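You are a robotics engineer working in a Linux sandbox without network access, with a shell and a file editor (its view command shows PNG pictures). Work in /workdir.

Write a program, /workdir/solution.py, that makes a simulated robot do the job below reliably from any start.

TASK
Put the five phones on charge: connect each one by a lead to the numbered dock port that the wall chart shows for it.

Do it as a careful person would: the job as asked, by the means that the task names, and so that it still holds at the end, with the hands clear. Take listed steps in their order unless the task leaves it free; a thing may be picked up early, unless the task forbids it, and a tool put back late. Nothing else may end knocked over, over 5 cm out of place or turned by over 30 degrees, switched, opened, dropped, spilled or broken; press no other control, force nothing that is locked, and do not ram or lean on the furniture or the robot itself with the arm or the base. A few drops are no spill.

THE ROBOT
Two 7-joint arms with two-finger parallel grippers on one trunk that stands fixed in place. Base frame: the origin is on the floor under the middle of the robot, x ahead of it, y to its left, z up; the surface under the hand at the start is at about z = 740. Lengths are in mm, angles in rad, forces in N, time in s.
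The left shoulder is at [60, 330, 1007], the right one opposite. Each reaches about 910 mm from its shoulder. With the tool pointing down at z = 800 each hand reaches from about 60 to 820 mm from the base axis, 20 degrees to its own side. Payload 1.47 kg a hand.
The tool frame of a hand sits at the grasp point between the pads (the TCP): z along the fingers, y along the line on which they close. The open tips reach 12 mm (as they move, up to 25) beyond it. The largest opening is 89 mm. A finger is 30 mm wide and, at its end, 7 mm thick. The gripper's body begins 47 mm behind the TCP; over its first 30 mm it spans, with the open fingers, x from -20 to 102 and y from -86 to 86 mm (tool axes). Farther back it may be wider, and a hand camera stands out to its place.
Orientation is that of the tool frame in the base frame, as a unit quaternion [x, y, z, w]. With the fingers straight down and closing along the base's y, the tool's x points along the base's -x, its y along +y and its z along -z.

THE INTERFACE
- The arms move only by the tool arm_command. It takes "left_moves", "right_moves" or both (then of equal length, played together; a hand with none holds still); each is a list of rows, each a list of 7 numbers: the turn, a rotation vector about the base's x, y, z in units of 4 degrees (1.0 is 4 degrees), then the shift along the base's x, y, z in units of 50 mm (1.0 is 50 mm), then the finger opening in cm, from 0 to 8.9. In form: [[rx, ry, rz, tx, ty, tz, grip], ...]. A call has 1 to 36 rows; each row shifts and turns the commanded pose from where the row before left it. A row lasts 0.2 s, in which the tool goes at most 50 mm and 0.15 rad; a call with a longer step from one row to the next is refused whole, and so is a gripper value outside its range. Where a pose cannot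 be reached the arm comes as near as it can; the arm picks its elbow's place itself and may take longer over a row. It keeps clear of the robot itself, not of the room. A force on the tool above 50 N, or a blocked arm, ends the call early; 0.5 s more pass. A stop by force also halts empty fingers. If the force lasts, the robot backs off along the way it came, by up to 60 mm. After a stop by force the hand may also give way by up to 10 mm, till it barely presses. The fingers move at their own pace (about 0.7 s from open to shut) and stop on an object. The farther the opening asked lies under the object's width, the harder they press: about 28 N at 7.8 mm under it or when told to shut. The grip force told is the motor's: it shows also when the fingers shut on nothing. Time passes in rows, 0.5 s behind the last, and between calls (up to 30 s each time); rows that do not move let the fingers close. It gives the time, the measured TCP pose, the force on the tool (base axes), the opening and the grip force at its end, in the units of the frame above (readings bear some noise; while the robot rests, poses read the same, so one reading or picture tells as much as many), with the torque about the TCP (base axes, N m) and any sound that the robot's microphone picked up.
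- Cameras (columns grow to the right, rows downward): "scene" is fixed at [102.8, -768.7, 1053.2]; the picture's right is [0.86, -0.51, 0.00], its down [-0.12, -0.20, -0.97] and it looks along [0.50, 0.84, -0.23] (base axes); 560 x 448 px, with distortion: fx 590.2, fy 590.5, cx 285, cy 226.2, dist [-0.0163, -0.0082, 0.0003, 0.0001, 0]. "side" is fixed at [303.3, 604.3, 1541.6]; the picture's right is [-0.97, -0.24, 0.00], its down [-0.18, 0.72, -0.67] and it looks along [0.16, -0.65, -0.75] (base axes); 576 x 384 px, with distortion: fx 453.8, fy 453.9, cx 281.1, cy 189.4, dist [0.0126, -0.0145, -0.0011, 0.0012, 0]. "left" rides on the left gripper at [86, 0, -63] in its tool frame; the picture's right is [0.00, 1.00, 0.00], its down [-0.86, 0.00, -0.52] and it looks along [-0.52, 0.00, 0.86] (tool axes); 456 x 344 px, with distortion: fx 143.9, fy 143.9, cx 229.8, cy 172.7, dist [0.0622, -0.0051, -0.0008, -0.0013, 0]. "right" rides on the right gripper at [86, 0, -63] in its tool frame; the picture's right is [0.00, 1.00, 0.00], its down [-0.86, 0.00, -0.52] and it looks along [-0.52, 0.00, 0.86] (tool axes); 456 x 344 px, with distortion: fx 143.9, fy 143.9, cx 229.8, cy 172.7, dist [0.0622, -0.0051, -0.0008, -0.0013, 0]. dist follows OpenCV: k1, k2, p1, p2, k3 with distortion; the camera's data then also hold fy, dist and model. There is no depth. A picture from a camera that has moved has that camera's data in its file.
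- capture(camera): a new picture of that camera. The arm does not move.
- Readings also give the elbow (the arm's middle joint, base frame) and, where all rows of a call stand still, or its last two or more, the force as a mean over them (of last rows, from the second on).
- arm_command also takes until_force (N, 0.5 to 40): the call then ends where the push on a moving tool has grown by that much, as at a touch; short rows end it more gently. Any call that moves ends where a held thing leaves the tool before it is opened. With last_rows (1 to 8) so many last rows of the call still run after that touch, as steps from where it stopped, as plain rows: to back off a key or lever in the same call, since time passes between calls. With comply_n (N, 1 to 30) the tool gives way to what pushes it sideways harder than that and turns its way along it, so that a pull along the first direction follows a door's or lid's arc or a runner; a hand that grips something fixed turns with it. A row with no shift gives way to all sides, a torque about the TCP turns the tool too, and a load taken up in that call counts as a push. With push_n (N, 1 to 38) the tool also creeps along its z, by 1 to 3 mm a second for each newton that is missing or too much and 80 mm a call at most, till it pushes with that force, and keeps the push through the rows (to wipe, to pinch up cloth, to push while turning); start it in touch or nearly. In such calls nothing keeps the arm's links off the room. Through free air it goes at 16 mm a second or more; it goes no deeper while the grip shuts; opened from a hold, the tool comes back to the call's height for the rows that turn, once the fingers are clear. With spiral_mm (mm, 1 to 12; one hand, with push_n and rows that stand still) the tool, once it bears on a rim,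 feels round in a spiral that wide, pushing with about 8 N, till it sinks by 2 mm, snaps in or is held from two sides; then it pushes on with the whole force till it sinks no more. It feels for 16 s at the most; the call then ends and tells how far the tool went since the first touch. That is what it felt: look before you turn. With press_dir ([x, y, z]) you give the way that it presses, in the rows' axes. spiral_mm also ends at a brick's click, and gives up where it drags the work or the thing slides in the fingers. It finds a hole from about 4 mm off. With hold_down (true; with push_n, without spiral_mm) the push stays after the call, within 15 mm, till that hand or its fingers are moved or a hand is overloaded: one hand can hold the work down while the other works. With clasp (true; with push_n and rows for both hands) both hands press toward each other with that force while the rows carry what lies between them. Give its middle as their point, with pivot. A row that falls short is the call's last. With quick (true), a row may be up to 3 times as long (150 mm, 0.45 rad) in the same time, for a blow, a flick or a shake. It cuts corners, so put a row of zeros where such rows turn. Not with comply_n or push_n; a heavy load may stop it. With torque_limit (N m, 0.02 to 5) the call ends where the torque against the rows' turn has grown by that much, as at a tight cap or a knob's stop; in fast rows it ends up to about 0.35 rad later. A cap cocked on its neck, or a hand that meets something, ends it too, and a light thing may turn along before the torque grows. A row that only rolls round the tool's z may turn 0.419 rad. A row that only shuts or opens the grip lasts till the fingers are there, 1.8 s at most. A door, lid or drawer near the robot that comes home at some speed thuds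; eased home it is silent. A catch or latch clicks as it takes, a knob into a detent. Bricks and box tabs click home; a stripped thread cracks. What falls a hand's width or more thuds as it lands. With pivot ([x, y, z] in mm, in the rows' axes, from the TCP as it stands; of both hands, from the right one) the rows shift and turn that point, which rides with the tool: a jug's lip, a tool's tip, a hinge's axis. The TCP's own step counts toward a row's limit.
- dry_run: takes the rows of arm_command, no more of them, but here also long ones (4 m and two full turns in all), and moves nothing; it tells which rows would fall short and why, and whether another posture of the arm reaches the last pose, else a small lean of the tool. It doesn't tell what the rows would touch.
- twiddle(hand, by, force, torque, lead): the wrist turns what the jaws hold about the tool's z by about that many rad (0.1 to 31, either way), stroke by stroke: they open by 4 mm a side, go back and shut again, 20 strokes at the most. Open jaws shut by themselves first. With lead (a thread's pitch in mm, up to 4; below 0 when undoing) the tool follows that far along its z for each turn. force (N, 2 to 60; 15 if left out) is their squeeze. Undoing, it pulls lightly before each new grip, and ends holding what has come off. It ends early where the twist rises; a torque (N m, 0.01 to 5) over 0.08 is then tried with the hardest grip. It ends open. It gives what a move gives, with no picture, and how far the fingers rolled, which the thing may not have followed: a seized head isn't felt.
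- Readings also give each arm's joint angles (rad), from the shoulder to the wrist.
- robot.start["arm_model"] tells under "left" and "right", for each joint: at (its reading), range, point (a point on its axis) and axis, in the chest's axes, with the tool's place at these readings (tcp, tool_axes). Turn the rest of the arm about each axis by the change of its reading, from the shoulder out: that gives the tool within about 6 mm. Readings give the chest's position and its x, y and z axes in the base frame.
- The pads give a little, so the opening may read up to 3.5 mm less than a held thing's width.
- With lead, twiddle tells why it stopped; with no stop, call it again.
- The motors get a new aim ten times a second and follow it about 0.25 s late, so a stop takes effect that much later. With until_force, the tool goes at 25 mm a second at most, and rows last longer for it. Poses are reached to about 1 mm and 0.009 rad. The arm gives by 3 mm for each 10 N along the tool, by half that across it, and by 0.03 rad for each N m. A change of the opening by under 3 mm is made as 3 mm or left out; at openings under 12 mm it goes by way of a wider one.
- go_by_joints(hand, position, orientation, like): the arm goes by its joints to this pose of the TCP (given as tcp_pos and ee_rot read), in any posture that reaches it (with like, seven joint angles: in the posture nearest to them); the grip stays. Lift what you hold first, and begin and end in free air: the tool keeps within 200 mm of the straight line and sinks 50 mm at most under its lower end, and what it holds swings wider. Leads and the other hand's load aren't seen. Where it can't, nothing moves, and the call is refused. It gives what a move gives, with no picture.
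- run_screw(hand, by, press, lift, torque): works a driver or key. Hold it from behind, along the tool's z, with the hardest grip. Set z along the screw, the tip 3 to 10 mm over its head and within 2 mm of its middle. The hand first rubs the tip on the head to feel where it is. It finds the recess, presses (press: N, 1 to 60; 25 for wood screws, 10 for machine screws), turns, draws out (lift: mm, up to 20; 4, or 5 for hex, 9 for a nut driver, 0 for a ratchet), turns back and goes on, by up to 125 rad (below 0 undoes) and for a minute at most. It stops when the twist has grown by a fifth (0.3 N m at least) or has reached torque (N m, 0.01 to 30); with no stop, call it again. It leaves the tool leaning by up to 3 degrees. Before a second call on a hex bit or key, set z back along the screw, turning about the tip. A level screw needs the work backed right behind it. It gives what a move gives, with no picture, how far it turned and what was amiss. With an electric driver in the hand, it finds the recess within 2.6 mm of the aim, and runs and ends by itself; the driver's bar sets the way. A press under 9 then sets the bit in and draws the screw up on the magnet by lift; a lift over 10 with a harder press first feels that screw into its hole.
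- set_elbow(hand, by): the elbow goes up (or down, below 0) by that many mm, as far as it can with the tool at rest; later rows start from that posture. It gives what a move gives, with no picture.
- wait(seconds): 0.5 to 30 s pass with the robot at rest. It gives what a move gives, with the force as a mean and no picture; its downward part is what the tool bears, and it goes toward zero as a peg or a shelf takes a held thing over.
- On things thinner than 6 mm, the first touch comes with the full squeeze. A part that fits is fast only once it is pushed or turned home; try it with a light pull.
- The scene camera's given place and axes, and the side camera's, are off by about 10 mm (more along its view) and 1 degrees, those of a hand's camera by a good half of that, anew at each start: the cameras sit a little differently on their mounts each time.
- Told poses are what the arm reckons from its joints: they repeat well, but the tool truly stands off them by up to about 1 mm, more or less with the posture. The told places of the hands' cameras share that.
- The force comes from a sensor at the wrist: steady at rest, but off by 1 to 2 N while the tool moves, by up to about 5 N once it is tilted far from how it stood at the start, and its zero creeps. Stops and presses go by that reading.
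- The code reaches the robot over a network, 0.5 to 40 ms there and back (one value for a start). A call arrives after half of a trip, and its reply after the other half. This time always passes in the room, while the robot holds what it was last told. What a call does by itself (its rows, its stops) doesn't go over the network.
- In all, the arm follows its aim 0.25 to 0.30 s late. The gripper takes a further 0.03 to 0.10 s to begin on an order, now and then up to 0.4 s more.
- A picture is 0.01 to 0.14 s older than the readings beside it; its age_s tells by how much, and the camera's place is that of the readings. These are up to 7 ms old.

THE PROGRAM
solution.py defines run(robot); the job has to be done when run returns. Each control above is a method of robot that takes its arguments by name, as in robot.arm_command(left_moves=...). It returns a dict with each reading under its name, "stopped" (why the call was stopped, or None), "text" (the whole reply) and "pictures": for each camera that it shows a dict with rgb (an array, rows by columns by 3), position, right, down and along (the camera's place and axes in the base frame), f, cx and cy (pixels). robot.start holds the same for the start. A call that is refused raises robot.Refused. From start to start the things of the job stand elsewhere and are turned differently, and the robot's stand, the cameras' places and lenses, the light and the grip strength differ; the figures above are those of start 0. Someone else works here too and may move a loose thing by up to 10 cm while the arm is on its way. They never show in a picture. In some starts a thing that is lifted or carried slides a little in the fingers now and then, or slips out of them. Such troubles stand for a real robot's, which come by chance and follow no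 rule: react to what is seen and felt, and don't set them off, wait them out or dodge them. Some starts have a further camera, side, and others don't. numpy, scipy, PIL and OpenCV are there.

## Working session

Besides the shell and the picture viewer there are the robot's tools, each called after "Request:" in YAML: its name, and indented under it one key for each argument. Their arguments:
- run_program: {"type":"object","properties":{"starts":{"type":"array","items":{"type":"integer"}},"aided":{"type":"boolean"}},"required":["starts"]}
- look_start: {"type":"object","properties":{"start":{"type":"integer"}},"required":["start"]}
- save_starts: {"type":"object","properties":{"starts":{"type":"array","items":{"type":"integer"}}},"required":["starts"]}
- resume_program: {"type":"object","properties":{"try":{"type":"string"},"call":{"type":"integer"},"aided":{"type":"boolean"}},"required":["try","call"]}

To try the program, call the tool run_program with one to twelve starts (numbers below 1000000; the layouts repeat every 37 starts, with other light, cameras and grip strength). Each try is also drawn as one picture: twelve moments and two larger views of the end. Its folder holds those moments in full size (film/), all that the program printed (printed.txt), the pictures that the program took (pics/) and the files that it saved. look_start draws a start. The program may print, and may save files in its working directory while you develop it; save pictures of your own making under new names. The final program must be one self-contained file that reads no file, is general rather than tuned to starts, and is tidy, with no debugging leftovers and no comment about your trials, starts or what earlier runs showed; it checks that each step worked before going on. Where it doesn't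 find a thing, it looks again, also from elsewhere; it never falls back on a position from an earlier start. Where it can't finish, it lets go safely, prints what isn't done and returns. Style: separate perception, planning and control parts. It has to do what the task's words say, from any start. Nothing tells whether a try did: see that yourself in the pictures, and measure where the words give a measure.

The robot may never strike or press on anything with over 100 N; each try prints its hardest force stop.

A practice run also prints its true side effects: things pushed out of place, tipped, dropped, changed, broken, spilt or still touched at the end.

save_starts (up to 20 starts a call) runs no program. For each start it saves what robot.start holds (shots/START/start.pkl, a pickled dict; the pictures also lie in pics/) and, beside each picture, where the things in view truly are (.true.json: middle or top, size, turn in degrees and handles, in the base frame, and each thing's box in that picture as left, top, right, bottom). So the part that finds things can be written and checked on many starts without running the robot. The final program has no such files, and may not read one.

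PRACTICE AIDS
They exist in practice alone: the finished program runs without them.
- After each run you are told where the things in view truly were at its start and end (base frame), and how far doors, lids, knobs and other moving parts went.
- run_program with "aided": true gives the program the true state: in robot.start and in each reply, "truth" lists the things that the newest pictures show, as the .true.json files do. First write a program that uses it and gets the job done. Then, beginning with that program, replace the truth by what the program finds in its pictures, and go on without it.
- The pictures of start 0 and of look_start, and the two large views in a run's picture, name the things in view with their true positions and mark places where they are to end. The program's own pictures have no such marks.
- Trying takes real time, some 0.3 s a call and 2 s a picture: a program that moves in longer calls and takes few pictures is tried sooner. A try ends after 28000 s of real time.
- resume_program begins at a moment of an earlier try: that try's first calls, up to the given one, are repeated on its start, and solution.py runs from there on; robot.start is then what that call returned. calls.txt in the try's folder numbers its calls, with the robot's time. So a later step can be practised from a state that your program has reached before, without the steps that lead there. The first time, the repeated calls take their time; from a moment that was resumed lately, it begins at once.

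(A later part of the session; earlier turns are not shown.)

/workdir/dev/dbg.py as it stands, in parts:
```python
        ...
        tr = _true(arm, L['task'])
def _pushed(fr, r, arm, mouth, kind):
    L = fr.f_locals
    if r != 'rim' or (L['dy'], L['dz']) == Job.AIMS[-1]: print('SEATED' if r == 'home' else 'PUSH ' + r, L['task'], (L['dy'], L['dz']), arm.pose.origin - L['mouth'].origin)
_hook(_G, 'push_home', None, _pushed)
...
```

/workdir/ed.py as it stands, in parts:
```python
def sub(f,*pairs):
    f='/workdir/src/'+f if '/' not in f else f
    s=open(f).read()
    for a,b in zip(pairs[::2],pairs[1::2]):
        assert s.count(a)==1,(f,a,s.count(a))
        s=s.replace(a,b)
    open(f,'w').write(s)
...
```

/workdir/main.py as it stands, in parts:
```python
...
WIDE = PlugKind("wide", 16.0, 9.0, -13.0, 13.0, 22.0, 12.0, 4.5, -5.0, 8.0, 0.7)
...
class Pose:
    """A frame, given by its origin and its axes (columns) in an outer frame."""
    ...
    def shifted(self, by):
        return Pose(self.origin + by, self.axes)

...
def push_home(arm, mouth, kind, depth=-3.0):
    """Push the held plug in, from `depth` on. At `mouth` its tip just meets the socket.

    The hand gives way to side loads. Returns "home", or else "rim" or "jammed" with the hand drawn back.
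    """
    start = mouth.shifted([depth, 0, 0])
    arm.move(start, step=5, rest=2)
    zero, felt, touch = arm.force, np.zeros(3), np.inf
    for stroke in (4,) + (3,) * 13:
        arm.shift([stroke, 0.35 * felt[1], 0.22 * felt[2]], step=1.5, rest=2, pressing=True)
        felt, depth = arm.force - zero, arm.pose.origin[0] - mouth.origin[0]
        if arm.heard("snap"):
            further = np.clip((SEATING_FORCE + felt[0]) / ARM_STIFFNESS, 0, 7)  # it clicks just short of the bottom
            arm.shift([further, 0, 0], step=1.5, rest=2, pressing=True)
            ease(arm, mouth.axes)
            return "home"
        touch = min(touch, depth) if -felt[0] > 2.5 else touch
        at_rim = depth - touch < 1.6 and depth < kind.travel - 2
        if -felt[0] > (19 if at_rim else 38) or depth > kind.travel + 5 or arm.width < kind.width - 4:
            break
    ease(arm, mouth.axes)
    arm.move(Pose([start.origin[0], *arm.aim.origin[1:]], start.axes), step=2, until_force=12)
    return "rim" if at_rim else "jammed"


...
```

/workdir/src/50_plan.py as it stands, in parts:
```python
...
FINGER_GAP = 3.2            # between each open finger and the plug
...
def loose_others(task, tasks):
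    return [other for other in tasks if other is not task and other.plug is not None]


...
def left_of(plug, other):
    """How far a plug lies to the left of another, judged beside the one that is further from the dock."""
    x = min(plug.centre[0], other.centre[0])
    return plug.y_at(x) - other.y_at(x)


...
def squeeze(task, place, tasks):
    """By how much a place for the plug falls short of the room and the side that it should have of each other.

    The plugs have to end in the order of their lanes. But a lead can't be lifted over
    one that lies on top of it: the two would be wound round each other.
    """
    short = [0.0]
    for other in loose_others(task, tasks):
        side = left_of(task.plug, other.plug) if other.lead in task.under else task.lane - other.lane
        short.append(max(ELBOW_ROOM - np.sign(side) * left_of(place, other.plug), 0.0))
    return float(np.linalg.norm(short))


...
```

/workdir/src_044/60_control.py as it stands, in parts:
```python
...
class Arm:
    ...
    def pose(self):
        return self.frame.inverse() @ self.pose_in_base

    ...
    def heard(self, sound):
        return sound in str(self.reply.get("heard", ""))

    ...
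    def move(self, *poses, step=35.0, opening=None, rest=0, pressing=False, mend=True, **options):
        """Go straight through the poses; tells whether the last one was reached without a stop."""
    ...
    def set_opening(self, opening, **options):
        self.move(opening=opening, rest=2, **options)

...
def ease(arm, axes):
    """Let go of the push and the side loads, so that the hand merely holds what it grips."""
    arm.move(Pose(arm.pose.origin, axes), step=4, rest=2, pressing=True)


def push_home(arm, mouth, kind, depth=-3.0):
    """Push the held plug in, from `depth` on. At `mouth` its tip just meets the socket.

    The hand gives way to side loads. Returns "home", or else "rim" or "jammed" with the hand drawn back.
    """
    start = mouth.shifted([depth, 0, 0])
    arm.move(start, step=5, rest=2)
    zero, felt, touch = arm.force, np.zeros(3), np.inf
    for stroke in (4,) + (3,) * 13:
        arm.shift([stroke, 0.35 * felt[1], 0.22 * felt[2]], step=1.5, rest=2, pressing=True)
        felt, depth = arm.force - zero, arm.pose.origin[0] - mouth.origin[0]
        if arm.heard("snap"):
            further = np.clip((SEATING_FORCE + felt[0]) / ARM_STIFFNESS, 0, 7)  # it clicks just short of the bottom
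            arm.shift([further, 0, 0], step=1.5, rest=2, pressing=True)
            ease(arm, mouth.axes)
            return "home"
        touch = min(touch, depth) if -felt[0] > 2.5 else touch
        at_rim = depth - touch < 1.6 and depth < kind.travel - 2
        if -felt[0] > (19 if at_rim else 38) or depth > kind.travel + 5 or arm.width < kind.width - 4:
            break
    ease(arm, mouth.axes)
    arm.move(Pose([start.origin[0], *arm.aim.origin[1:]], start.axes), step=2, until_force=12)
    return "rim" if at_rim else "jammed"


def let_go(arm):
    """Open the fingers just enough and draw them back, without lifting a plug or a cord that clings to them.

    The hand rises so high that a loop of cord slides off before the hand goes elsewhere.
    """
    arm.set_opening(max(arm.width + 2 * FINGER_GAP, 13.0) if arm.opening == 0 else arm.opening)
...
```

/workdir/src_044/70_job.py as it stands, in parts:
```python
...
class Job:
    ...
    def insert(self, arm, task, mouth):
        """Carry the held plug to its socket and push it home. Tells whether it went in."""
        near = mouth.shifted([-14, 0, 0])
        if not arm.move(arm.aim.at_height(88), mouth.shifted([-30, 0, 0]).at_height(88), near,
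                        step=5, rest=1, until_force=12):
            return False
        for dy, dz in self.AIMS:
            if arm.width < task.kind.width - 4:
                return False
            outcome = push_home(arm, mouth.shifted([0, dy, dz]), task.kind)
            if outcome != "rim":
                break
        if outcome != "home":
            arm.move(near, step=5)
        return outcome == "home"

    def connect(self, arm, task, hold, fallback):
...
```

View /workdir/tmp/a.png

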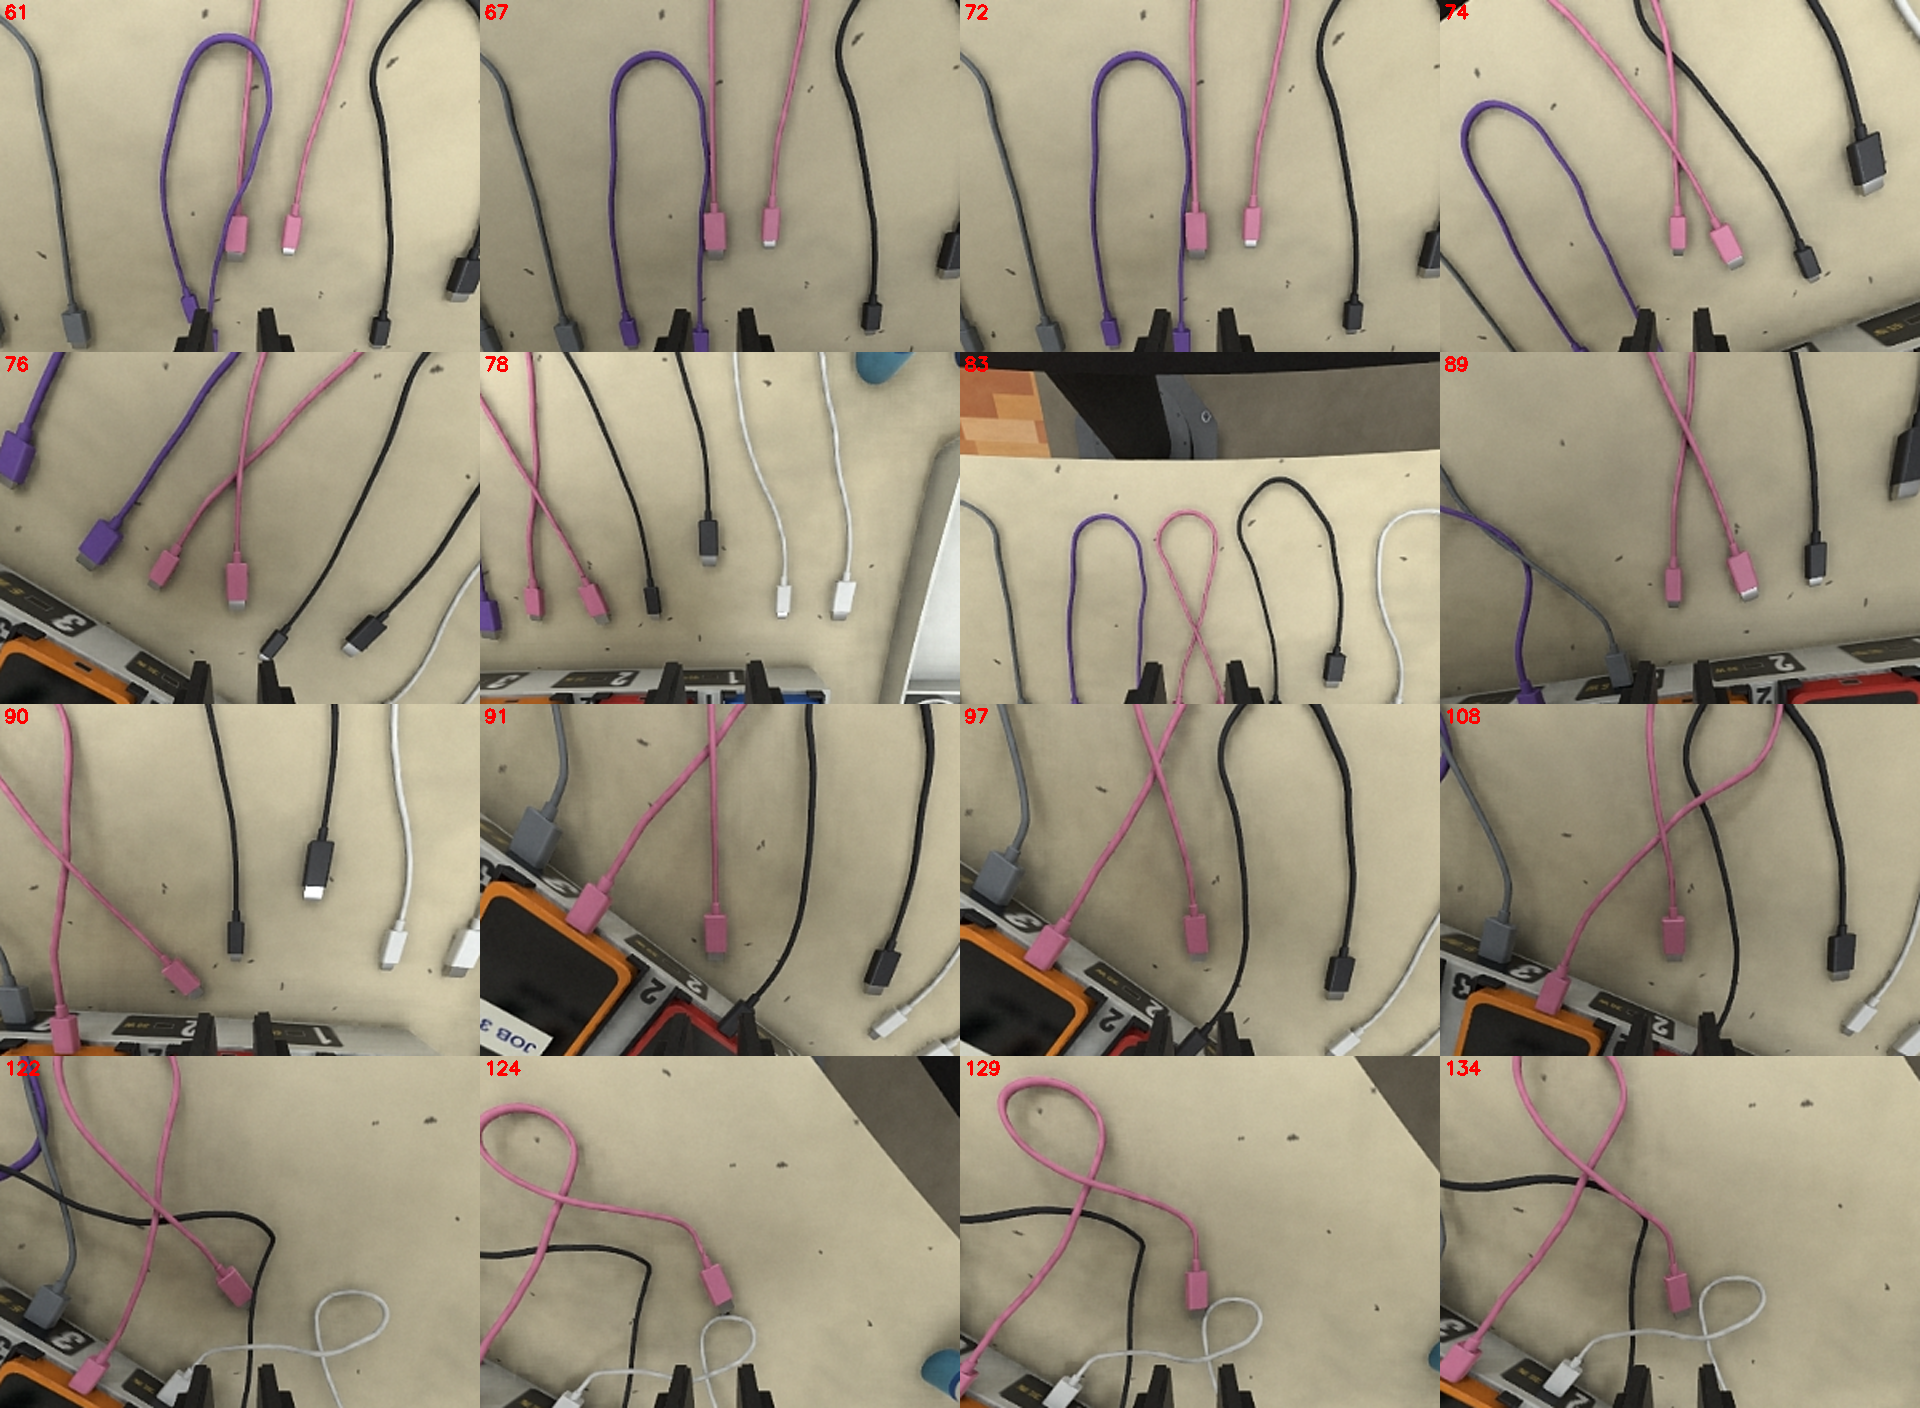

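View /workdir/tmp/b.png

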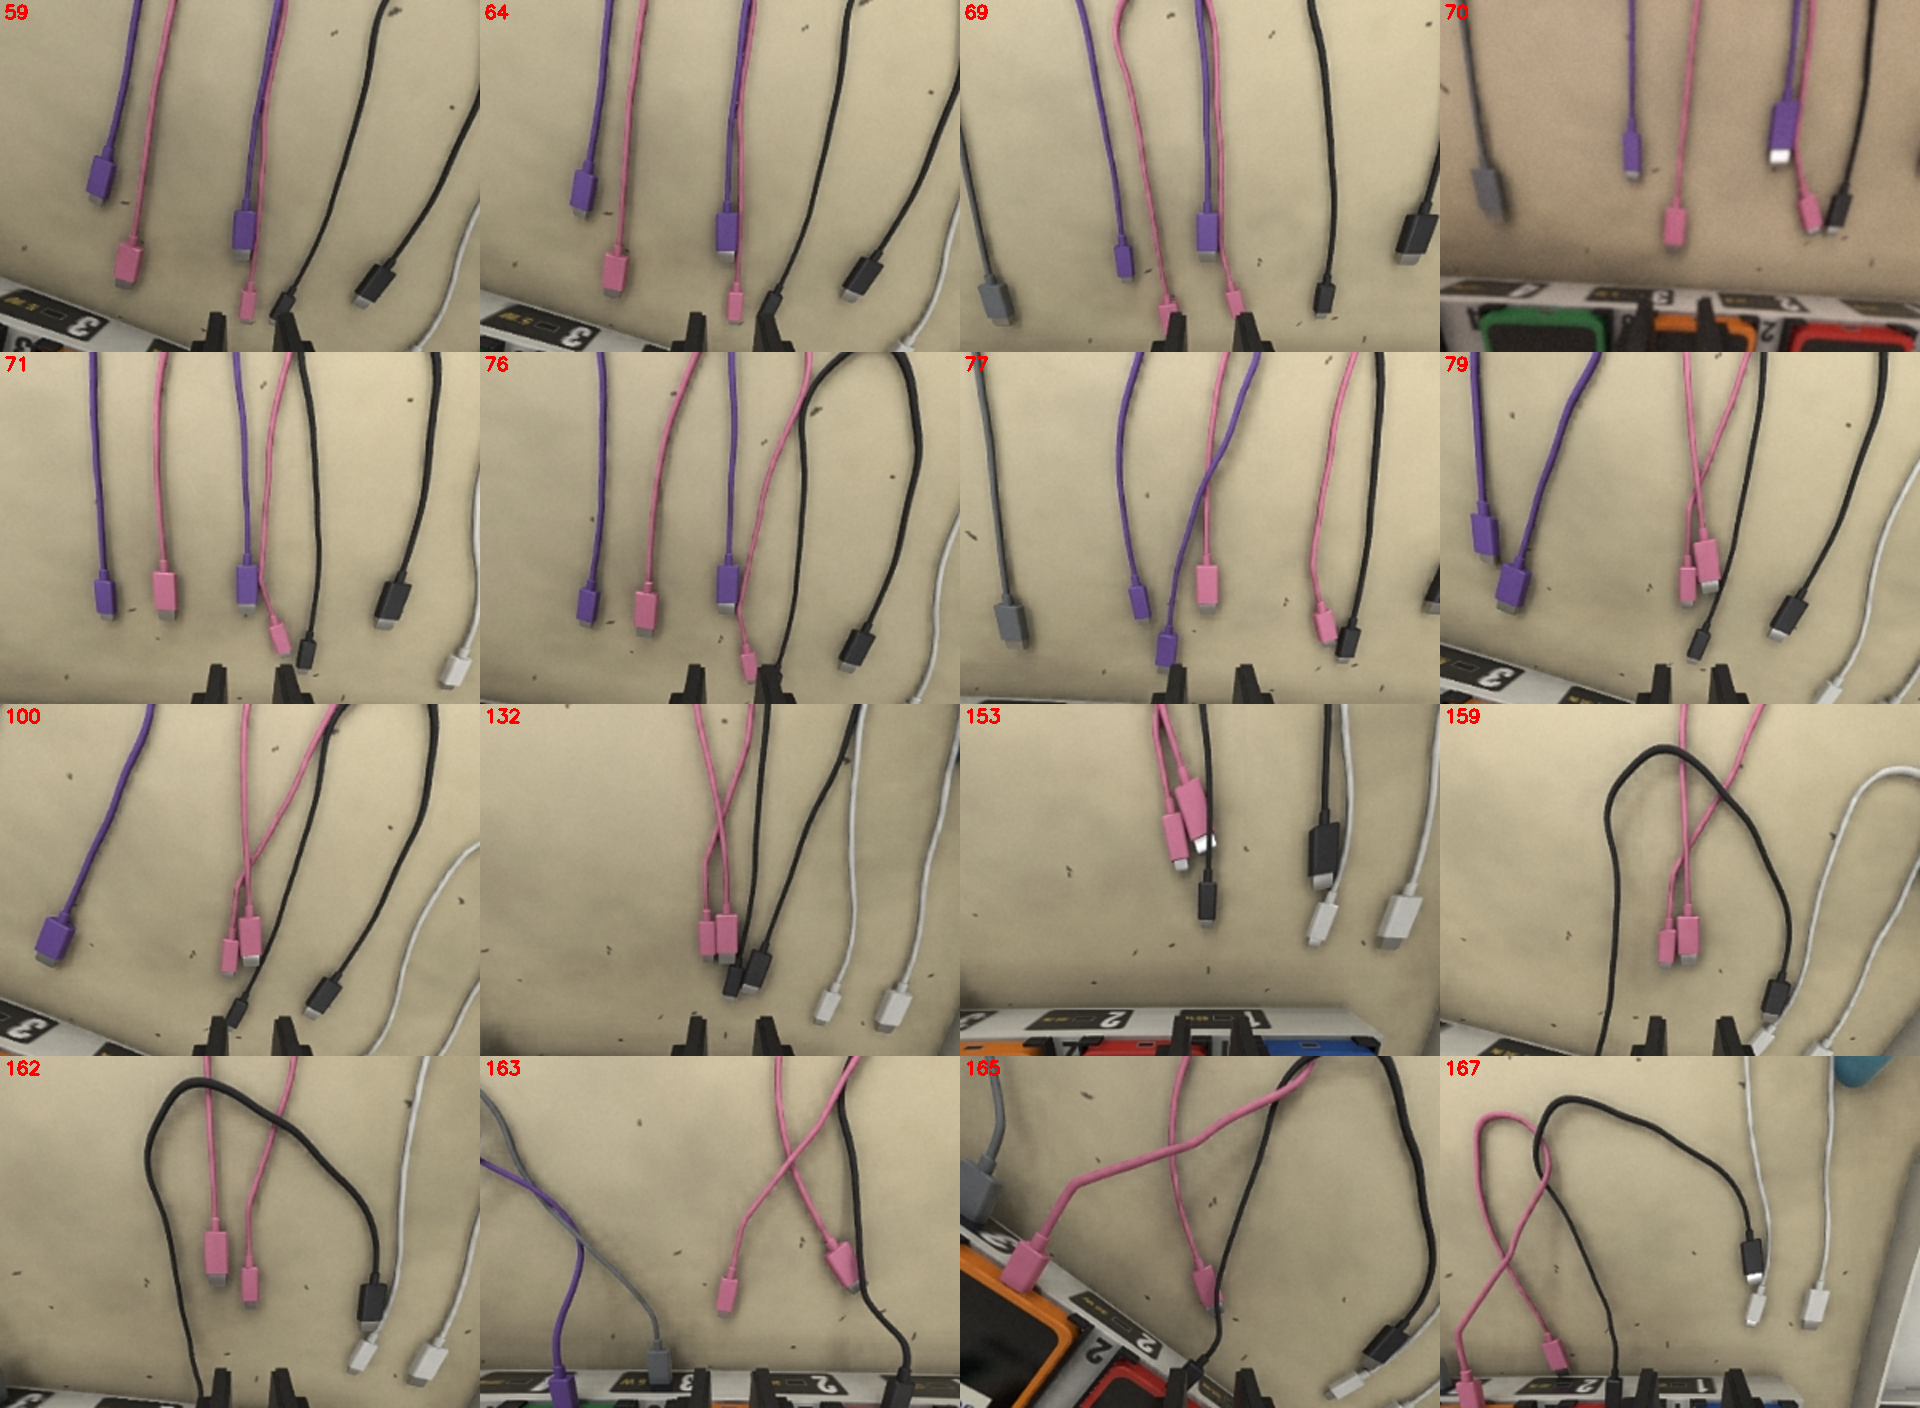

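```bash
cd /workdir && awk '/shot 91 /,/shot 92 /' runs/045_start328/log.txt | cut -c1-150 | head -50; echo; awk '/shot 97 /,/shot 98 /' runs/045_start328/log.txt | cut -c1-150 | head -40; echo; awk '/shot 165 /,/shot 166 /' runs/045_start439/log.txt | cut -c1-250 | head -50; grep -h "PUSH jammed" runs/0[2-4]*/log.txt | grep -v "slim" | cut -c1-150
```

```text
   #694 shot 91 left inspect
INSPECT True [-37.8 113.8] 39  0.88 err [ 0.2 -0.4] -180 [738.0, 755.0]
   #695 arm l t1379 [505.4, 200.6, 839.6] [39.4, -0.1, -0.0] F [0.7, -0.9, 0.2] w 22.3 q -1.9 
   #696 arm l t1382 [506.5, 201.3, 771.4] [39.4, 0.0, 0.0] F [1.0, -0.7, 0.1] w 22.3 q -1.7 
   #697 arm l t1384 [506.5, 201.1, 766.1] [39.4, -0.1, -0.0] F [0.9, -0.6, 0.2] w 22.3 q -1.7 TOUCH
   #698 arm l t1385 [506.4, 201.0, 766.9] [39.4, -0.1, -0.0] F [0.7, -0.7, 0.1] w 22.3 q -1.7 
   #699 arm l t1386 [506.5, 201.0, 766.9] [39.4, -0.1, -0.0] F [0.64, -0.74, 0.05] w 16.0 q -1.7 
GRIP pink lead's wide plug into port 1 rest 0.2 width 16.0 crowding 0 run [0. 0.]
   #700 arm l t1394 [495.1, 298.8, 814.3] [0.3, -0.1, -0.0] F [1.0, -0.7, 0.0] w 16.0 q -2.7 
   #701 arm l t1396 [505.8, 299.2, 781.5] [0.1, 0.0, 0.0] F [1.1, -0.8, 0.3] w 16.0 q -2.6 
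   #702 arm l t1398 [516.7, 298.9, 781.2] [0.1, 0.0, 0.0] F [0.7, -0.91, -0.19] w 16.0 q -2.6 
   #703 arm l t1399 [520.6, 298.5, 782.1] [0.0, 0.0, 0.0] F [-0.53, -1.8, 0.31] w 16.0 q -2.6 
   #704 arm l t1401 [520.7, 298.4, 782.2] [0.0, 0.5, 0.0] F [-7.89, -1.13, 4.2] w 16.0 q -2.6 
   #705 arm l t1402 [520.9, 298.4, 782.4] [0.0, 0.7, 0.1] F [-12.48, -0.49, 6.77] w 16.0 q -2.6 
   #706 arm l t1404 [521.3, 298.7, 782.6] [0.0, 1.3, 0.1] F [-18.26, -0.76, 6.15] w 16.0 q -2.6 
   #707 arm l t1406 [521.5, 298.6, 782.8] [0.0, 1.8, 0.1] F [-22.59, -1.44, 6.34] w 16.0 q -2.6 
   #708 arm l t1407 [520.9, 298.7, 782.1] [0.1, 0.2, 0.0] F [-3.09, -2.07, 0.79] w 16.0 q -2.6 
   #709 arm l t1408 [516.7, 299.2, 782.7] [0.1, -0.0, 0.1] F [1.1, -1.0, -0.1] w 16.0 q -2.6 
   #710 arm l t1410 [516.9, 299.0, 782.8] [0.1, 0.0, 0.0] F [1.13, -0.93, -0.2] w 16.0 q -2.6 
   #711 arm l t1411 [520.5, 298.1, 783.6] [0.0, 0.0, 0.0] F [-0.14, -1.37, 1.18] w 16.0 q -2.6 
   #712 arm l t1413 [520.7, 298.4, 783.7] [0.0, 0.3, 0.0] F [-4.75, -1.92, 2.94] w 16.0 q -2.6 
   #713 arm l t1414 [522.7, 297.7, 783.9] [0.0, 0.5, 0.1] F [-8.86, -1.6, 5.18] w 16.0 q -2.6 
   #714 arm l t1416 [522.9, 297.6, 784.1] [-0.1, 0.9, 0.2] F [-13.64, -1.12, 5.62] w 16.0 q -2.6 
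   #715 arm l t1417 [523.0, 297.6, 784.3] [-0.1, 1.3, 0.2] F [-17.77, -0.51, 5.81] w 16.0 q -2.6 
   #716 arm l t1419 [524.0, 297.7, 784.3] [-0.2, 1.7, 0.2] F [-20.37, -1.34, 3.99] w 16.0 q -2.6 
   #717 arm l t1420 [524.8, 297.6, 784.2] [-0.1, 1.9, 0.2] F [-25.15, -0.73, 5.89] w 16.0 q -2.6 
   #718 arm l t1422 [525.0, 297.6, 784.4] [-0.2, 2.5, 0.2] F [-29.29, -1.46, 4.16] w 16.0 q -2.6 
   #719 arm l t1424 [525.7, 297.5, 784.0] [-0.2, 2.9, 0.2] F [-32.24, -1.05, 4.2] w 16.0 q -2.6 
   #720 arm l t1425 [529.9, 297.9, 782.0] [-0.2, 2.7, 0.1] F [-28.75, -1.71, -1.51] w 16.0 q -2.6 
   #721 arm l t1427 [531.4, 297.6, 781.7] [-0.1, 2.7, 0.1] F [-32.05, -1.13, -1.79] w 16.0 q -2.6 
   #722 arm l t1428 [531.4, 297.6, 781.7] [-0.1, 2.7, 0.1] F [-39.48, 0.12, 3.7] w 16.0 q -2.6 
   #723 arm l t1431 [531.0, 297.6, 780.8] [0.1, 0.0, 0.0] F [0.62, -1.5, -0.32] w 16.0 q -2.6 
   #724 arm l t1432 [530.8, 297.6, 780.6] [0.1, -0.5, -0.1] F [1.0, -1.3, -0.2] w 16.0 q -2.6 TOUCH
PUSH jammed pink lead's wide plug into port 1 (0, 1.4) [11.  -0.9 -1.4]
   #725 arm l t1434 [505.0, 298.3, 783.0] [0.6, 0.6, 0.0] F [0.9, -0.8, -0.2] w 16.0 q -2.6 
   #726 arm l t1440 [471.2, 194.0, 826.4] [0.7, 0.6, 0.0] F [0.9, -0.5, 0.0] w 16.0 q -2.5 
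   #727 arm l t1443 [471.1, 193.7, 771.1] [0.6, 0.6, 0.0] F [1.1, -1.0, 0.0] w 16.0 q -2.3 
   #728 arm l t1445 [471.3, 193.7, 765.8] [0.7, 0.6, 0.0] F [1.0, -0.8, 0.0] w 16.0 q -2.3 TOUCH
   #729 arm l t1447 [471.4, 193.9, 766.0] [0.7, 0.5, 0.1] F [0.89, -0.85, -0.01] w 22.9 q -2.3 
   #730 arm l t1448 [471.1, 193.6, 774.5] [0.7, 0.6, 0.1] F [0.9, -0.7, -0.2] w 22.9 q -2.3 
   #731 arm l t1455 [468.7, 193.5, 940.9] [0.7, 0.6, 0.0] F [1.2, -0.7, -0.1] w 30.1 q -2.5 
   #732 arm l t1456 [507.0, 165.6, 875.4] [0.4, 14.8, 0.3] F [1.1, -0.7, 0.0] w 30.1 q -2.5 
   #733 shot 92 left survey

   #760 shot 97 left inspect
INSPECT True [-64.  114.3] 45  0.88 err [ 0.  -0.8] -180 [738.0, 755.0]
   #761 arm l t1506 [480.2, 201.3, 840.4] [45.3, 0.1, 0.0] F [0.8, -0.9, 0.2] w 22.0 q -1.7 
   #762 arm l t1509 [480.3, 201.0, 771.9] [45.3, 0.1, 0.0] F [0.8, -1.1, -0.4] w 22.0 q -1.6 
   #763 arm l t1511 [480.3, 201.5, 766.0] [45.3, 0.1, 0.0] F [0.8, -0.7, 0.3] w 22.0 q -1.6 TOUCH
   #764 arm l t1512 [480.4, 201.7, 766.8] [45.3, 0.1, 0.0] F [1.0, -0.9, 0.0] w 22.0 q -1.6 
   #765 arm l t1513 [480.4, 201.8, 766.8] [45.3, 0.1, 0.0] F [1.09, -0.98, 0.1] w 16.0 q -1.6 
GRIP pink lead's wide plug into port 1 rest 0.1 width 16.0 crowding 0 run [0. 0.]
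   #766 arm l t1521 [495.3, 297.1, 813.5] [0.6, -0.1, -0.3] F [1.0, -0.9, 0.1] w 16.0 q -2.6 
   #767 arm l t1523 [506.4, 297.7, 781.2] [0.6, -0.1, -0.3] F [1.1, -0.9, 0.0] w 16.0 q -2.5 
   #768 arm l t1524 [517.4, 297.3, 781.5] [0.6, -0.1, -0.3] F [0.99, -0.88, -0.02] w 16.0 q -2.5 
   #769 arm l t1526 [520.8, 297.5, 782.4] [0.6, -0.1, -0.3] F [0.82, -0.92, -0.09] w 16.0 q -2.5 
   #770 arm l t1528 [521.0, 297.5, 782.5] [0.6, 0.2, -0.2] F [-4.65, -0.23, 2.78] w 16.0 q -2.5 
   #771 arm l t1529 [521.2, 297.6, 782.8] [0.5, 0.6, -0.2] F [-12.61, 0.25, 6.64] w 16.0 q -2.5 
   #772 arm l t1531 [521.8, 297.8, 782.8] [0.3, 1.1, -0.2] F [-17.07, -0.23, 7.02] w 16.0 q -2.5 
   #773 arm l t1532 [523.9, 297.4, 783.6] [0.3, 1.1, 0.0] F [-15.9, -0.33, 4.02] w 16.0 q -2.5 
   #774 arm l t1534 [525.0, 297.5, 783.8] [0.3, 1.6, 0.0] F [-21.85, 0.19, 5.37] w 16.0 q -2.5 
   #775 arm l t1535 [525.2, 297.5, 783.9] [0.2, 1.9, -0.1] F [-25.3, -0.97, 5.11] w 16.0 q -2.5 
   #776 arm l t1537 [526.0, 297.7, 783.6] [0.3, 2.2, -0.1] F [-28.49, 0.0, 4.55] w 16.0 q -2.5 
   #777 arm l t1538 [526.7, 297.5, 783.3] [0.2, 2.6, -0.2] F [-32.06, -0.9, 3.64] w 16.0 q -2.5 
   #778 arm l t1540 [531.2, 297.4, 781.5] [0.2, 2.5, -0.2] F [-26.63, -1.79, -3.6] w 16.0 q -2.5 
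   #779 arm l t1542 [531.2, 297.4, 781.4] [0.1, 2.4, -0.2] F [-34.73, -0.43, 2.01] w 16.0 q -2.5 
   #780 arm l t1543 [531.3, 297.4, 781.4] [0.1, 2.4, -0.2] F [-41.88, 0.51, 4.23] w 16.0 q -2.5 
   #781 arm l t1546 [531.0, 297.5, 780.8] [0.6, 0.1, -0.2] F [-1.21, 0.29, -2.38] w 16.0 q -2.5 heard: snap
   #782 arm l t1547 [530.8, 297.6, 780.6] [0.7, -0.3, -0.3] F [1.6, -0.5, -3.8] w 16.0 q -2.5 TOUCH
PUSH jammed pink lead's wide plug into port 1 (0, 0) [11.  -0.9 -1.3]
   #783 arm l t1549 [505.4, 297.6, 782.9] [0.3, 0.0, 0.0] F [1.1, -0.6, -0.1] w 16.0 q -2.5 heard: pop
   #784 arm l t1555 [469.0, 193.3, 826.5] [0.2, 0.0, 0.0] F [1.2, -0.4, 0.0] w 16.0 q -2.4 
   #785 arm l t1558 [469.1, 192.8, 771.6] [0.3, 0.0, 0.0] F [1.1, -0.9, -0.1] w 16.0 q -2.3 
   #786 arm l t1560 [469.2, 192.9, 765.9] [0.3, 0.0, 0.0] F [1.1, -0.6, 0.0] w 16.0 q -2.2 TOUCH
   #787 arm l t1562 [469.2, 193.0, 765.9] [0.3, 0.0, 0.0] F [0.87, -0.55, 0.17] w 22.9 q -2.2 
   #788 arm l t1562 [469.2, 192.7, 774.7] [0.3, -0.1, -0.0] F [1.0, -0.5, -0.3] w 22.9 q -2.3 
   #789 arm l t1570 [466.4, 193.3, 940.4] [0.3, 0.2, 0.1] F [0.7, -0.5, -0.5] w 30.8 q -2.4 
   #790 arm l t1571 [508.0, 165.1, 875.1] [0.4, 15.4, 0.2] F [1.0, -0.7, 0.2] w 30.8 q -2.5 
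   #791 shot 98 left survey

   #1010 shot 165 left inspect
INSPECT True [-57.4 135.2] 60  0.76 err [ 0.3 -0.2] -179 [740.0, 749.0]
   #1011 arm l t1951 [470.4, 192.2, 839.0] [59.2, -0.3, 0.1] F [0.0, 0.2, -0.1] w 22.4 q -1.6 
   #1012 arm l t1954 [471.4, 191.6, 770.5] [59.1, -0.2, 0.1] F [0.2, 0.1, 0.2] w 22.4 q -1.4 
   #1013 arm l t1956 [471.6, 192.6, 765.3] [59.1, -0.2, 0.1] F [0.1, 0.4, 0.5] w 22.4 q -1.4 TOUCH
   #1014 arm l t1957 [470.8, 191.9, 765.3] [59.1, -0.2, 0.1] F [0.1, -0.1, 0.3] w 22.4 q -1.4 
   #1015 arm l t1959 [487.2, 219.6, 766.3] [60.1, 0.0, -0.3] F [-0.2, 0.1, 0.0] w 22.4 q -1.4 
   #1016 arm l t1960 [487.1, 219.5, 766.3] [60.1, 0.0, -0.3] F [-0.06, -0.04, 0.14] w 16.1 q -1.4 
GRIP pink lead's wide plug into port 1 rest 0.2 width 16.1 crowding 0 run [-32.   0.]
   #1017 arm l t1968 [501.4, 295.9, 795.0] [0.2, 0.0, -0.1] F [0.3, -0.1, -0.2] w 16.1 q -2.6 
   #1018 arm l t1970 [506.1, 296.1, 780.8] [0.2, 0.0, -0.1] F [0.0, 0.4, -0.1] w 16.1 q -2.6 
   #1019 arm l t1971 [511.5, 295.5, 780.1] [-0.1, 0.7, -0.1] F [-10.71, 0.26, 3.22] w 16.1 q -2.6 
   #1020 arm l t1972 [511.8, 295.2, 779.3] [0.1, 1.1, 0.0] F [-20.85, -1.37, 4.71] w 16.1 q -2.6 
   #1021 arm l t1974 [512.9, 295.1, 776.8] [0.1, 1.6, 0.1] F [-24.95, -0.48, 3.42] w 16.1 q -2.6 
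   #1022 arm l t1976 [514.0, 295.1, 775.7] [0.1, 1.9, 0.1] F [-26.87, -0.55, 1.64] w 16.1 q -2.6 
   #1023 arm l t1977 [515.3, 295.0, 773.9] [0.1, 2.2, 0.1] F [-29.78, -1.34, 0.86] w 16.1 q -2.6 
   #1024 arm l t1979 [516.7, 295.1, 771.7] [0.1, 2.5, 0.1] F [-31.95, -1.75, -0.8] w 16.1 q -2.6 
   #1025 arm l t1980 [518.3, 294.9, 769.9] [0.2, 2.7, 0.1] F [-33.52, -1.32, -0.96] w 16.1 q -2.6 
   #1026 arm l t1982 [526.2, 295.9, 769.6] [0.1, 1.9, 0.1] F [-27.59, -0.75, -2.03] w 16.1 q -2.6 
   #1027 arm l t1983 [526.7, 295.9, 769.1] [0.2, 2.2, 0.1] F [-30.58, -0.09, 1.32] w 16.1 q -2.6 
   #1028 arm l t1985 [527.4, 296.1, 769.0] [0.1, 2.9, 0.2] F [-36.96, 0.27, 5.88] w 16.1 q -2.6 
   #1029 arm l t1986 [529.2, 296.0, 768.6] [0.1, 3.0, 0.1] F [-37.56, -0.72, 5.77] w 16.1 q -2.6 
   #1030 arm l t1988 [530.6, 295.8, 768.6] [-0.1, 3.0, 0.1] F [-40.12, -1.18, 5.81] w 16.1 q -2.6 
   #1031 arm l t1990 [530.7, 295.9, 768.4] [-0.3, 2.4, -0.0] F [-44.63, 1.54, 11.54] w 16.1 q -2.6 stopped in row 5 (left hand): the force on the tool passed its limit at 54 N (the readings are from after the stop); the commanded pose is now the meas
   #1032 arm l t1992 [530.7, 295.8, 768.4] [-0.3, 2.6, -0.0] F [-8.75, -0.24, 2.13] w 16.1 q -2.6 
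   #1033 arm l t1993 [530.7, 295.8, 768.4] [-0.5, 2.5, -0.0] F [-14.92, 0.29, 6.71] w 16.1 q -2.6 
   #1034 arm l t1995 [530.7, 295.9, 768.4] [-0.3, 2.5, -0.0] F [-21.44, -0.19, 7.93] w 16.1 q -2.6 
   #1035 arm l t1996 [530.5, 295.9, 769.2] [0.0, 0.5, 0.2] F [-4.65, 1.15, 5.36] w 16.1 q -2.6 
   #1036 arm l t1998 [519.4, 295.8, 769.5] [-0.0, -0.2, 0.1] F [1.5, 0.1, 2.9] w 16.1 q -2.6 
PUSH jammed pink lead's wide plug into port 1 (0, 0) [ -0.6  -0.8 -11.9]
   #1037 arm l t2000 [505.5, 296.5, 780.5] [0.0, 0.0, 0.1] F [0.1, 0.1, -0.2] w 16.1 q -2.6 
   #1038 arm l t2006 [479.2, 188.5, 824.5] [0.0, 0.0, 0.1] F [0.3, 0.3, -0.3] w 16.1 q -2.4 
   #1039 arm l t2009 [479.3, 188.0, 769.7] [0.0, 0.0, 0.1] F [0.2, 0.3, 1.1] w 16.1 q -2.3 
   #1040 arm l t2010 [479.0, 188.3, 769.6] [-0.1, 0.0, 0.1] F [0.2, 0.7, 1.4] w 16.1 q -2.3 TOUCH
   #1041 arm l t2011 [479.0, 188.2, 769.6] [-0.1, 0.0, 0.1] F [0.13, 0.3, 0.49] w 22.4 q -2.3 
   #1042 arm l t2012 [479.1, 188.5, 777.7] [-0.1, 0.0, 0.1] F [0.1, 0.4, -0.1] w 22.0 q -2.3 
   #1043 arm l t2019 [477.0, 189.0, 939.2] [0.0, 0.0, 0.1] F [0.1, 0.5, -0.2] w 30.1 q -2.6 
   #1044 arm l t2021 [507.6, 163.3, 874.5] [0.1, 15.3, 0.0] F [-0.2, 0.5, 0.1] w 30.1 q -2.5 
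   #1045 shot 166 left survey
PUSH jammed pink lead's wide plug into port 5 (0, 0) [11.1 -0.3 -9.3]
PUSH jammed grey lead's wide plug into port 3 (0, 0) [11.3  0.  -1.9]
PUSH jammed pink lead's wide plug into port 5 (1.4, 0.7) [10.1 -0.   3. ]
PUSH jammed pink lead's wide plug into port 5 (0, 0) [1.6 1.5 1.1]
PUSH jammed pink lead's wide plug into port 1 (0, 1.4) [11.  -0.9 -1.4]
PUSH jammed pink lead's wide plug into port 1 (0, 0) [11.  -0.9 -1.3]
PUSH jammed pink lead's wide plug into port 1 (0, 0) [ -0.6  -0.8 -11.9]
```

```bash
cd /workdir && cat > e1.py <<'E'
from ed import *
sub('60_control.py','''    The hand gives way to side loads. Returns "home", or else "rim" or "jammed" with the hand drawn back.
    """
    start = mouth.shifted([depth, 0, 0])
    arm.move(start, step=5, rest=2)
''','''    The hand gives way to side loads. Returns "home" at the click, "stuck" if the socket holds
    the plug without one, or else "rim" or "jammed" with the hand drawn back.
    """
    start = mouth.shifted([depth, 0, 0])
    if not arm.move(start, step=5, rest=2, until_force=8):
        return "jammed"
''','''    ease(arm, mouth.axes)
    arm.move(Pose([start.origin[0], *arm.aim.origin[1:]], start.axes), step=2, until_force=12)
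    return "rim" if at_rim else "jammed"

''','''    ease(arm, mouth.axes)
    back = Pose([mouth.origin[0] - 3, *arm.aim.origin[1:]], mouth.axes)
    if (arm.heard("snap") or not arm.move(back, step=2, until_force=12)) and arm.pose.origin[0] > mouth.origin[0] + 3:
        return "stuck"
    return "rim" if at_rim else "jammed"


def push_again(arm, mouth, kind):
    """Take a new and level grip on a plug that has slid in the fingers on its way in, and push once more."""
    depth = min(arm.pose.origin[0] - mouth.origin[0], kind.travel) - 3
    arm.set_opening(kind.width + 2 * FINGER_GAP)
    arm.move(Pose([mouth.origin[0] + depth, *arm.aim.origin[1:]], mouth.axes), step=2, until_force=8)
    arm.set_opening(0)
    return push_home(arm, Pose([mouth.origin[0], *arm.aim.origin[1:]], mouth.axes), kind, depth)

''')
sub('70_job.py','''        if outcome != "home":
            arm.move(near, step=5)
        return outcome == "home"
''','''        if outcome == "stuck":
            outcome = push_again(arm, mouth, task.kind)
        if outcome in ("home", "stuck"):
            return True
        arm.move(near, step=5)
        return False
''')
sub('50_plan.py','''    The plugs have to end in the order of their lanes. But a lead can't be lifted over
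    one that lies on top of it: the two would be wound round each other.
    """
    short = [0.0]
    for other in loose_others(task, tasks):
        side = left_of(task.plug, other.plug) if other.lead in task.under else task.lane - other.lane
''','''    The plugs have to end in the order of their lanes. But a lead can't be lifted over
    one that lies on top of it: the two would be wound round each other. Nor does a wide
    plug pass over its lead's other end, which would tilt it on its way up to the phone.
    """
    short = [0.0]
    for other in loose_others(task, tasks):
        stays = other.lead in task.under or other.lead is task.lead and task.kind is WIDE
        side = left_of(task.plug, other.plug) if stays else task.lane - other.lane
''')
sub('dev/dbg.py' if 0 else '/workdir/dev/dbg.py','''def _pushed(fr, r, arm, mouth, kind):
    L = fr.f_locals
''','''def _pushed(fr, r, arm, mouth, kind, depth=None):
    L = fr.f_locals
    if depth is not None: return print('AGAIN', r, arm.pose.origin - mouth.origin)
''')
E
python e1.py && python mk.py && cat dev/one.py; grep -n "shot 9[01] \|shot 61 \|shot 60 " runs/045_start328/log.txt; grep -n "shot 7[67] " runs/045_start439/log.txt; cat t_plan.py | head -60
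```

```text
def dev_run(robot):
    job = resumed(robot)
    t = next(t for t in job.tasks if t.lead.name == 'pink' and t.kind is WIDE)
    t.plug = moved(t.plug, -107.7, 19.4, 34.0); t.shifts = 1
    job.connect_all()
    job.finish()
563:   #440 shot 60 left inspect
582:   #454 shot 61 left inspect
852:   #676 shot 90 left inspect
875:   #694 shot 91 left inspect
646:   #512 shot 76 left inspect
665:   #526 shot 77 left inspect
from data import *
import glob,time
bays=[M.Bay(None,0,w) for w in (9,9.2,9.7,8.7,4.1)]
nm=lambda x:x.lead.name[:2]+x.kind.name[0].upper()
def sim(n,plugs,above):
    T=M.plan_tasks(bays,[1,3,0,4,2],plugs); t0=time.time()
    for x in T: x.under=above[x.lead]
    rel=' '.join(f'{u.name[:2]}/{l.name[:2]}' for l in above for u in above[l])
    for x in T: x.plug=[p for p in plugs if p.lead is x.lead and p.kind is x.kind][0]
    out=[]
    while True:
        x,pl=M.next_to_spread(T)
        if x is None: break
        cr=M.crossed(x,pl,T); sq=M.squeeze(x,pl,T)
        for o in cr: o.under|={x.lead}-{o.lead}
        x.shifts+=1; out.append(nm(x).lower()+(f'@{pl.centre[0]:.0f},{pl.centre[1]:.0f}' if pl.centre[1]!=x.lane else '')+''.join('/'+nm(o)+'!!!'*(o.lead in x.under) for o in cr)+(f'~{sq:.0f}' if sq>3 else '')); x.plug=pl
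    out.append('|')
    for x in T: x.shifts=0
    for i in range(30):
        x,pl=M.next_step(T)
        if x is None: break
        out.append(nm(x) if pl is None else nm(x).lower()+f'{pl.centre[0]:.0f},{pl.centre[1]:.0f}')
        if pl is None: x.joined=True; x.plug=None
        else: x.plug=pl; x.shifts+=1
    print(n,rel,f'[{len(out)-1} {time.time()-t0:.0f}s]',*out)
L={l.name:l for l in M.LEADS}; K={k.name:k for k in (M.WIDE,M.SLIM,M.ROUND)}
for f in sorted(glob.glob('tmp/lay_*.pkl')):
    plugs,A=pickle.load(open(f,'rb'))
    for p in plugs: p.lead=L[p.lead.name]; p.kind=K[p.kind.name]
    sim(int(f.split('start')[1][:-4])%37,plugs,{L[l.name]:{L[u.name] for u in A[l]} for l in A})
```

```bash
cd /workdir && cat > e1.py <<'E'
from ed import *
sub('60_control.py','''    back = Pose([mouth.origin[0] - 3, *arm.aim.origin[1:]], mouth.axes)
    if (arm.heard("snap") or not arm.move(back, step=2, until_force=12)) and arm.pose.origin[0] > mouth.origin[0] + 3:
        return "stuck"
''','''    if arm.heard("snap"):
        return "home"
    arm.move(Pose([mouth.origin[0] - 3, *arm.aim.origin[1:]], mouth.axes), step=2, until_force=12)
    if arm.reply["stopped"] and arm.pose.origin[0] > mouth.origin[0] + 3:
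        return "stuck"
''')
E
python e1.py && python mk.py dbg roll wrap && sed -n '/^def push_home/,/^def let_go/p' main.py; sed -n 690,695p runs/045_start328/calls.txt
```

```text
def push_home(arm, mouth, kind, depth=-3.0):
    """Push the held plug in, from `depth` on. At `mouth` its tip just meets the socket.

    The hand gives way to side loads. Returns "home" at the click, "stuck" if the socket holds
    the plug without one, or else "rim" or "jammed" with the hand drawn back.
    """
    start = mouth.shifted([depth, 0, 0])
    if not arm.move(start, step=5, rest=2, until_force=8):
        return "jammed"
    zero, felt, touch = arm.force, np.zeros(3), np.inf
    for stroke in (4,) + (3,) * 13:
        arm.shift([stroke, 0.35 * felt[1], 0.22 * felt[2]], step=1.5, rest=2, pressing=True)
        felt, depth = arm.force - zero, arm.pose.origin[0] - mouth.origin[0]
        if arm.heard("snap"):
            further = np.clip((SEATING_FORCE + felt[0]) / ARM_STIFFNESS, 0, 7)  # it clicks just short of the bottom
            arm.shift([further, 0, 0], step=1.5, rest=2, pressing=True)
            ease(arm, mouth.axes)
            return "home"
        touch = min(touch, depth) if -felt[0] > 2.5 else touch
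        at_rim = depth - touch < 1.6 and depth < kind.travel - 2
        if -felt[0] > (19 if at_rim else 38) or depth > kind.travel + 5 or arm.width < kind.width - 4:
            break
    ease(arm, mouth.axes)
    if arm.heard("snap"):
        return "home"
    arm.move(Pose([mouth.origin[0] - 3, *arm.aim.origin[1:]], mouth.axes), step=2, until_force=12)
    if arm.reply["stopped"] and arm.pose.origin[0] > mouth.origin[0] + 3:
        return "stuck"
    return "rim" if at_rim else "jammed"


def push_again(arm, mouth, kind):
    """Take a new and level grip on a plug that has slid in the fingers on its way in, and push once more."""
    depth = min(arm.pose.origin[0] - mouth.origin[0], kind.travel) - 3
    arm.set_opening(kind.width + 2 * FINGER_GAP)
    arm.move(Pose([mouth.origin[0] + depth, *arm.aim.origin[1:]], mouth.axes), step=2, until_force=8)
    arm.set_opening(0)
    return push_home(arm, Pose([mouth.origin[0], *arm.aim.origin[1:]], mouth.axes), kind, depth)


def let_go(arm):
690 1368.3 s arm_command
691 1369.3 s arm_command
692 1374.7 s arm_command
693 1376.9 s arm_command
694 1376.9 s capture
695 1379.0 s arm_command
```

Request:
resume_program:
  try: "045_start328"
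  call: 693
  aided: true

```text
start 328: the program ran to its end; ended at 1717 s after 206 calls; force stops 0; side effects: none; picture: runs/046_start328/film.png
truly, at the start (base frame, mm): white charging lead middle [384.0, 377.0, 742.0]; wide white plug middle [505.0, 393.0, 744.0], turned -107.0 degrees; slim white plug middle [489.0, 342.0, 744.0], turned -107.0 degrees; black charging lead middle [374.0, 276.0, 742.0]; wide black plug middle [482.0, 230.0, 744.0], turned -126.0 degrees; slim black plug middle [450.0, 187.0, 744.0], turned -126.0 degrees; purple charging lead middle [352.0, 54.0, 743.0]; wide purple plug middle [438.0, 122.0, 744.0], turned -74.0 degrees; slim purple plug middle [476.0, 77.0, 744.0], turned -68.0 degrees; pink charging lead middle [356.0, 52.0, 745.0]; wide pink plug middle [468.0, 40.0, 744.0], turned 87.0 degrees; slim pink plug middle [454.0, -4.0, 744.0], turned 58.0 degrees; grey charging lead middle [367.0, -37.0, 743.0]; wide grey plug middle [474.0, -86.0, 744.0], turned -127.0 degrees; round grey plug middle [444.0, -132.0, 744.0], turned -127.0 degrees; yellow cased phone middle [610.0, -67.0, 789.0], turned -90.0 degrees
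truly, at the end (base frame, mm): white charging lead middle [445.0, 276.0, 761.0]; wide white plug middle [534.0, 193.0, 760.0], turned -90.0 degrees; slim white plug middle [538.0, 349.0, 789.0], turned -89.0 degrees; black charging lead middle [464.0, 117.0, 763.0]; wide black plug middle [534.0, -14.0, 760.0], turned -91.0 degrees; slim black plug middle [538.0, 245.0, 789.0], turned -89.0 degrees; purple charging lead middle [442.0, -19.0, 758.0]; wide purple plug middle [534.0, -118.0, 760.0], turned -92.0 degrees; slim purple plug middle [538.0, 38.0, 789.0], turned -91.0 degrees; pink charging lead middle [442.0, 216.0, 760.0]; wide pink plug middle [534.0, 297.0, 760.0], turned 90.0 degrees; slim pink plug middle [538.0, 142.0, 789.0], turned 88.0 degrees; grey charging lead middle [434.0, -11.0, 754.0]; wide grey plug middle [534.0, 89.0, 760.0], turned -90.0 degrees; round grey plug middle [541.0, -67.0, 789.0], turned -90.0 degrees; dust brush middle [312.0, 530.0, 784.0], turned -90.0 degrees
```

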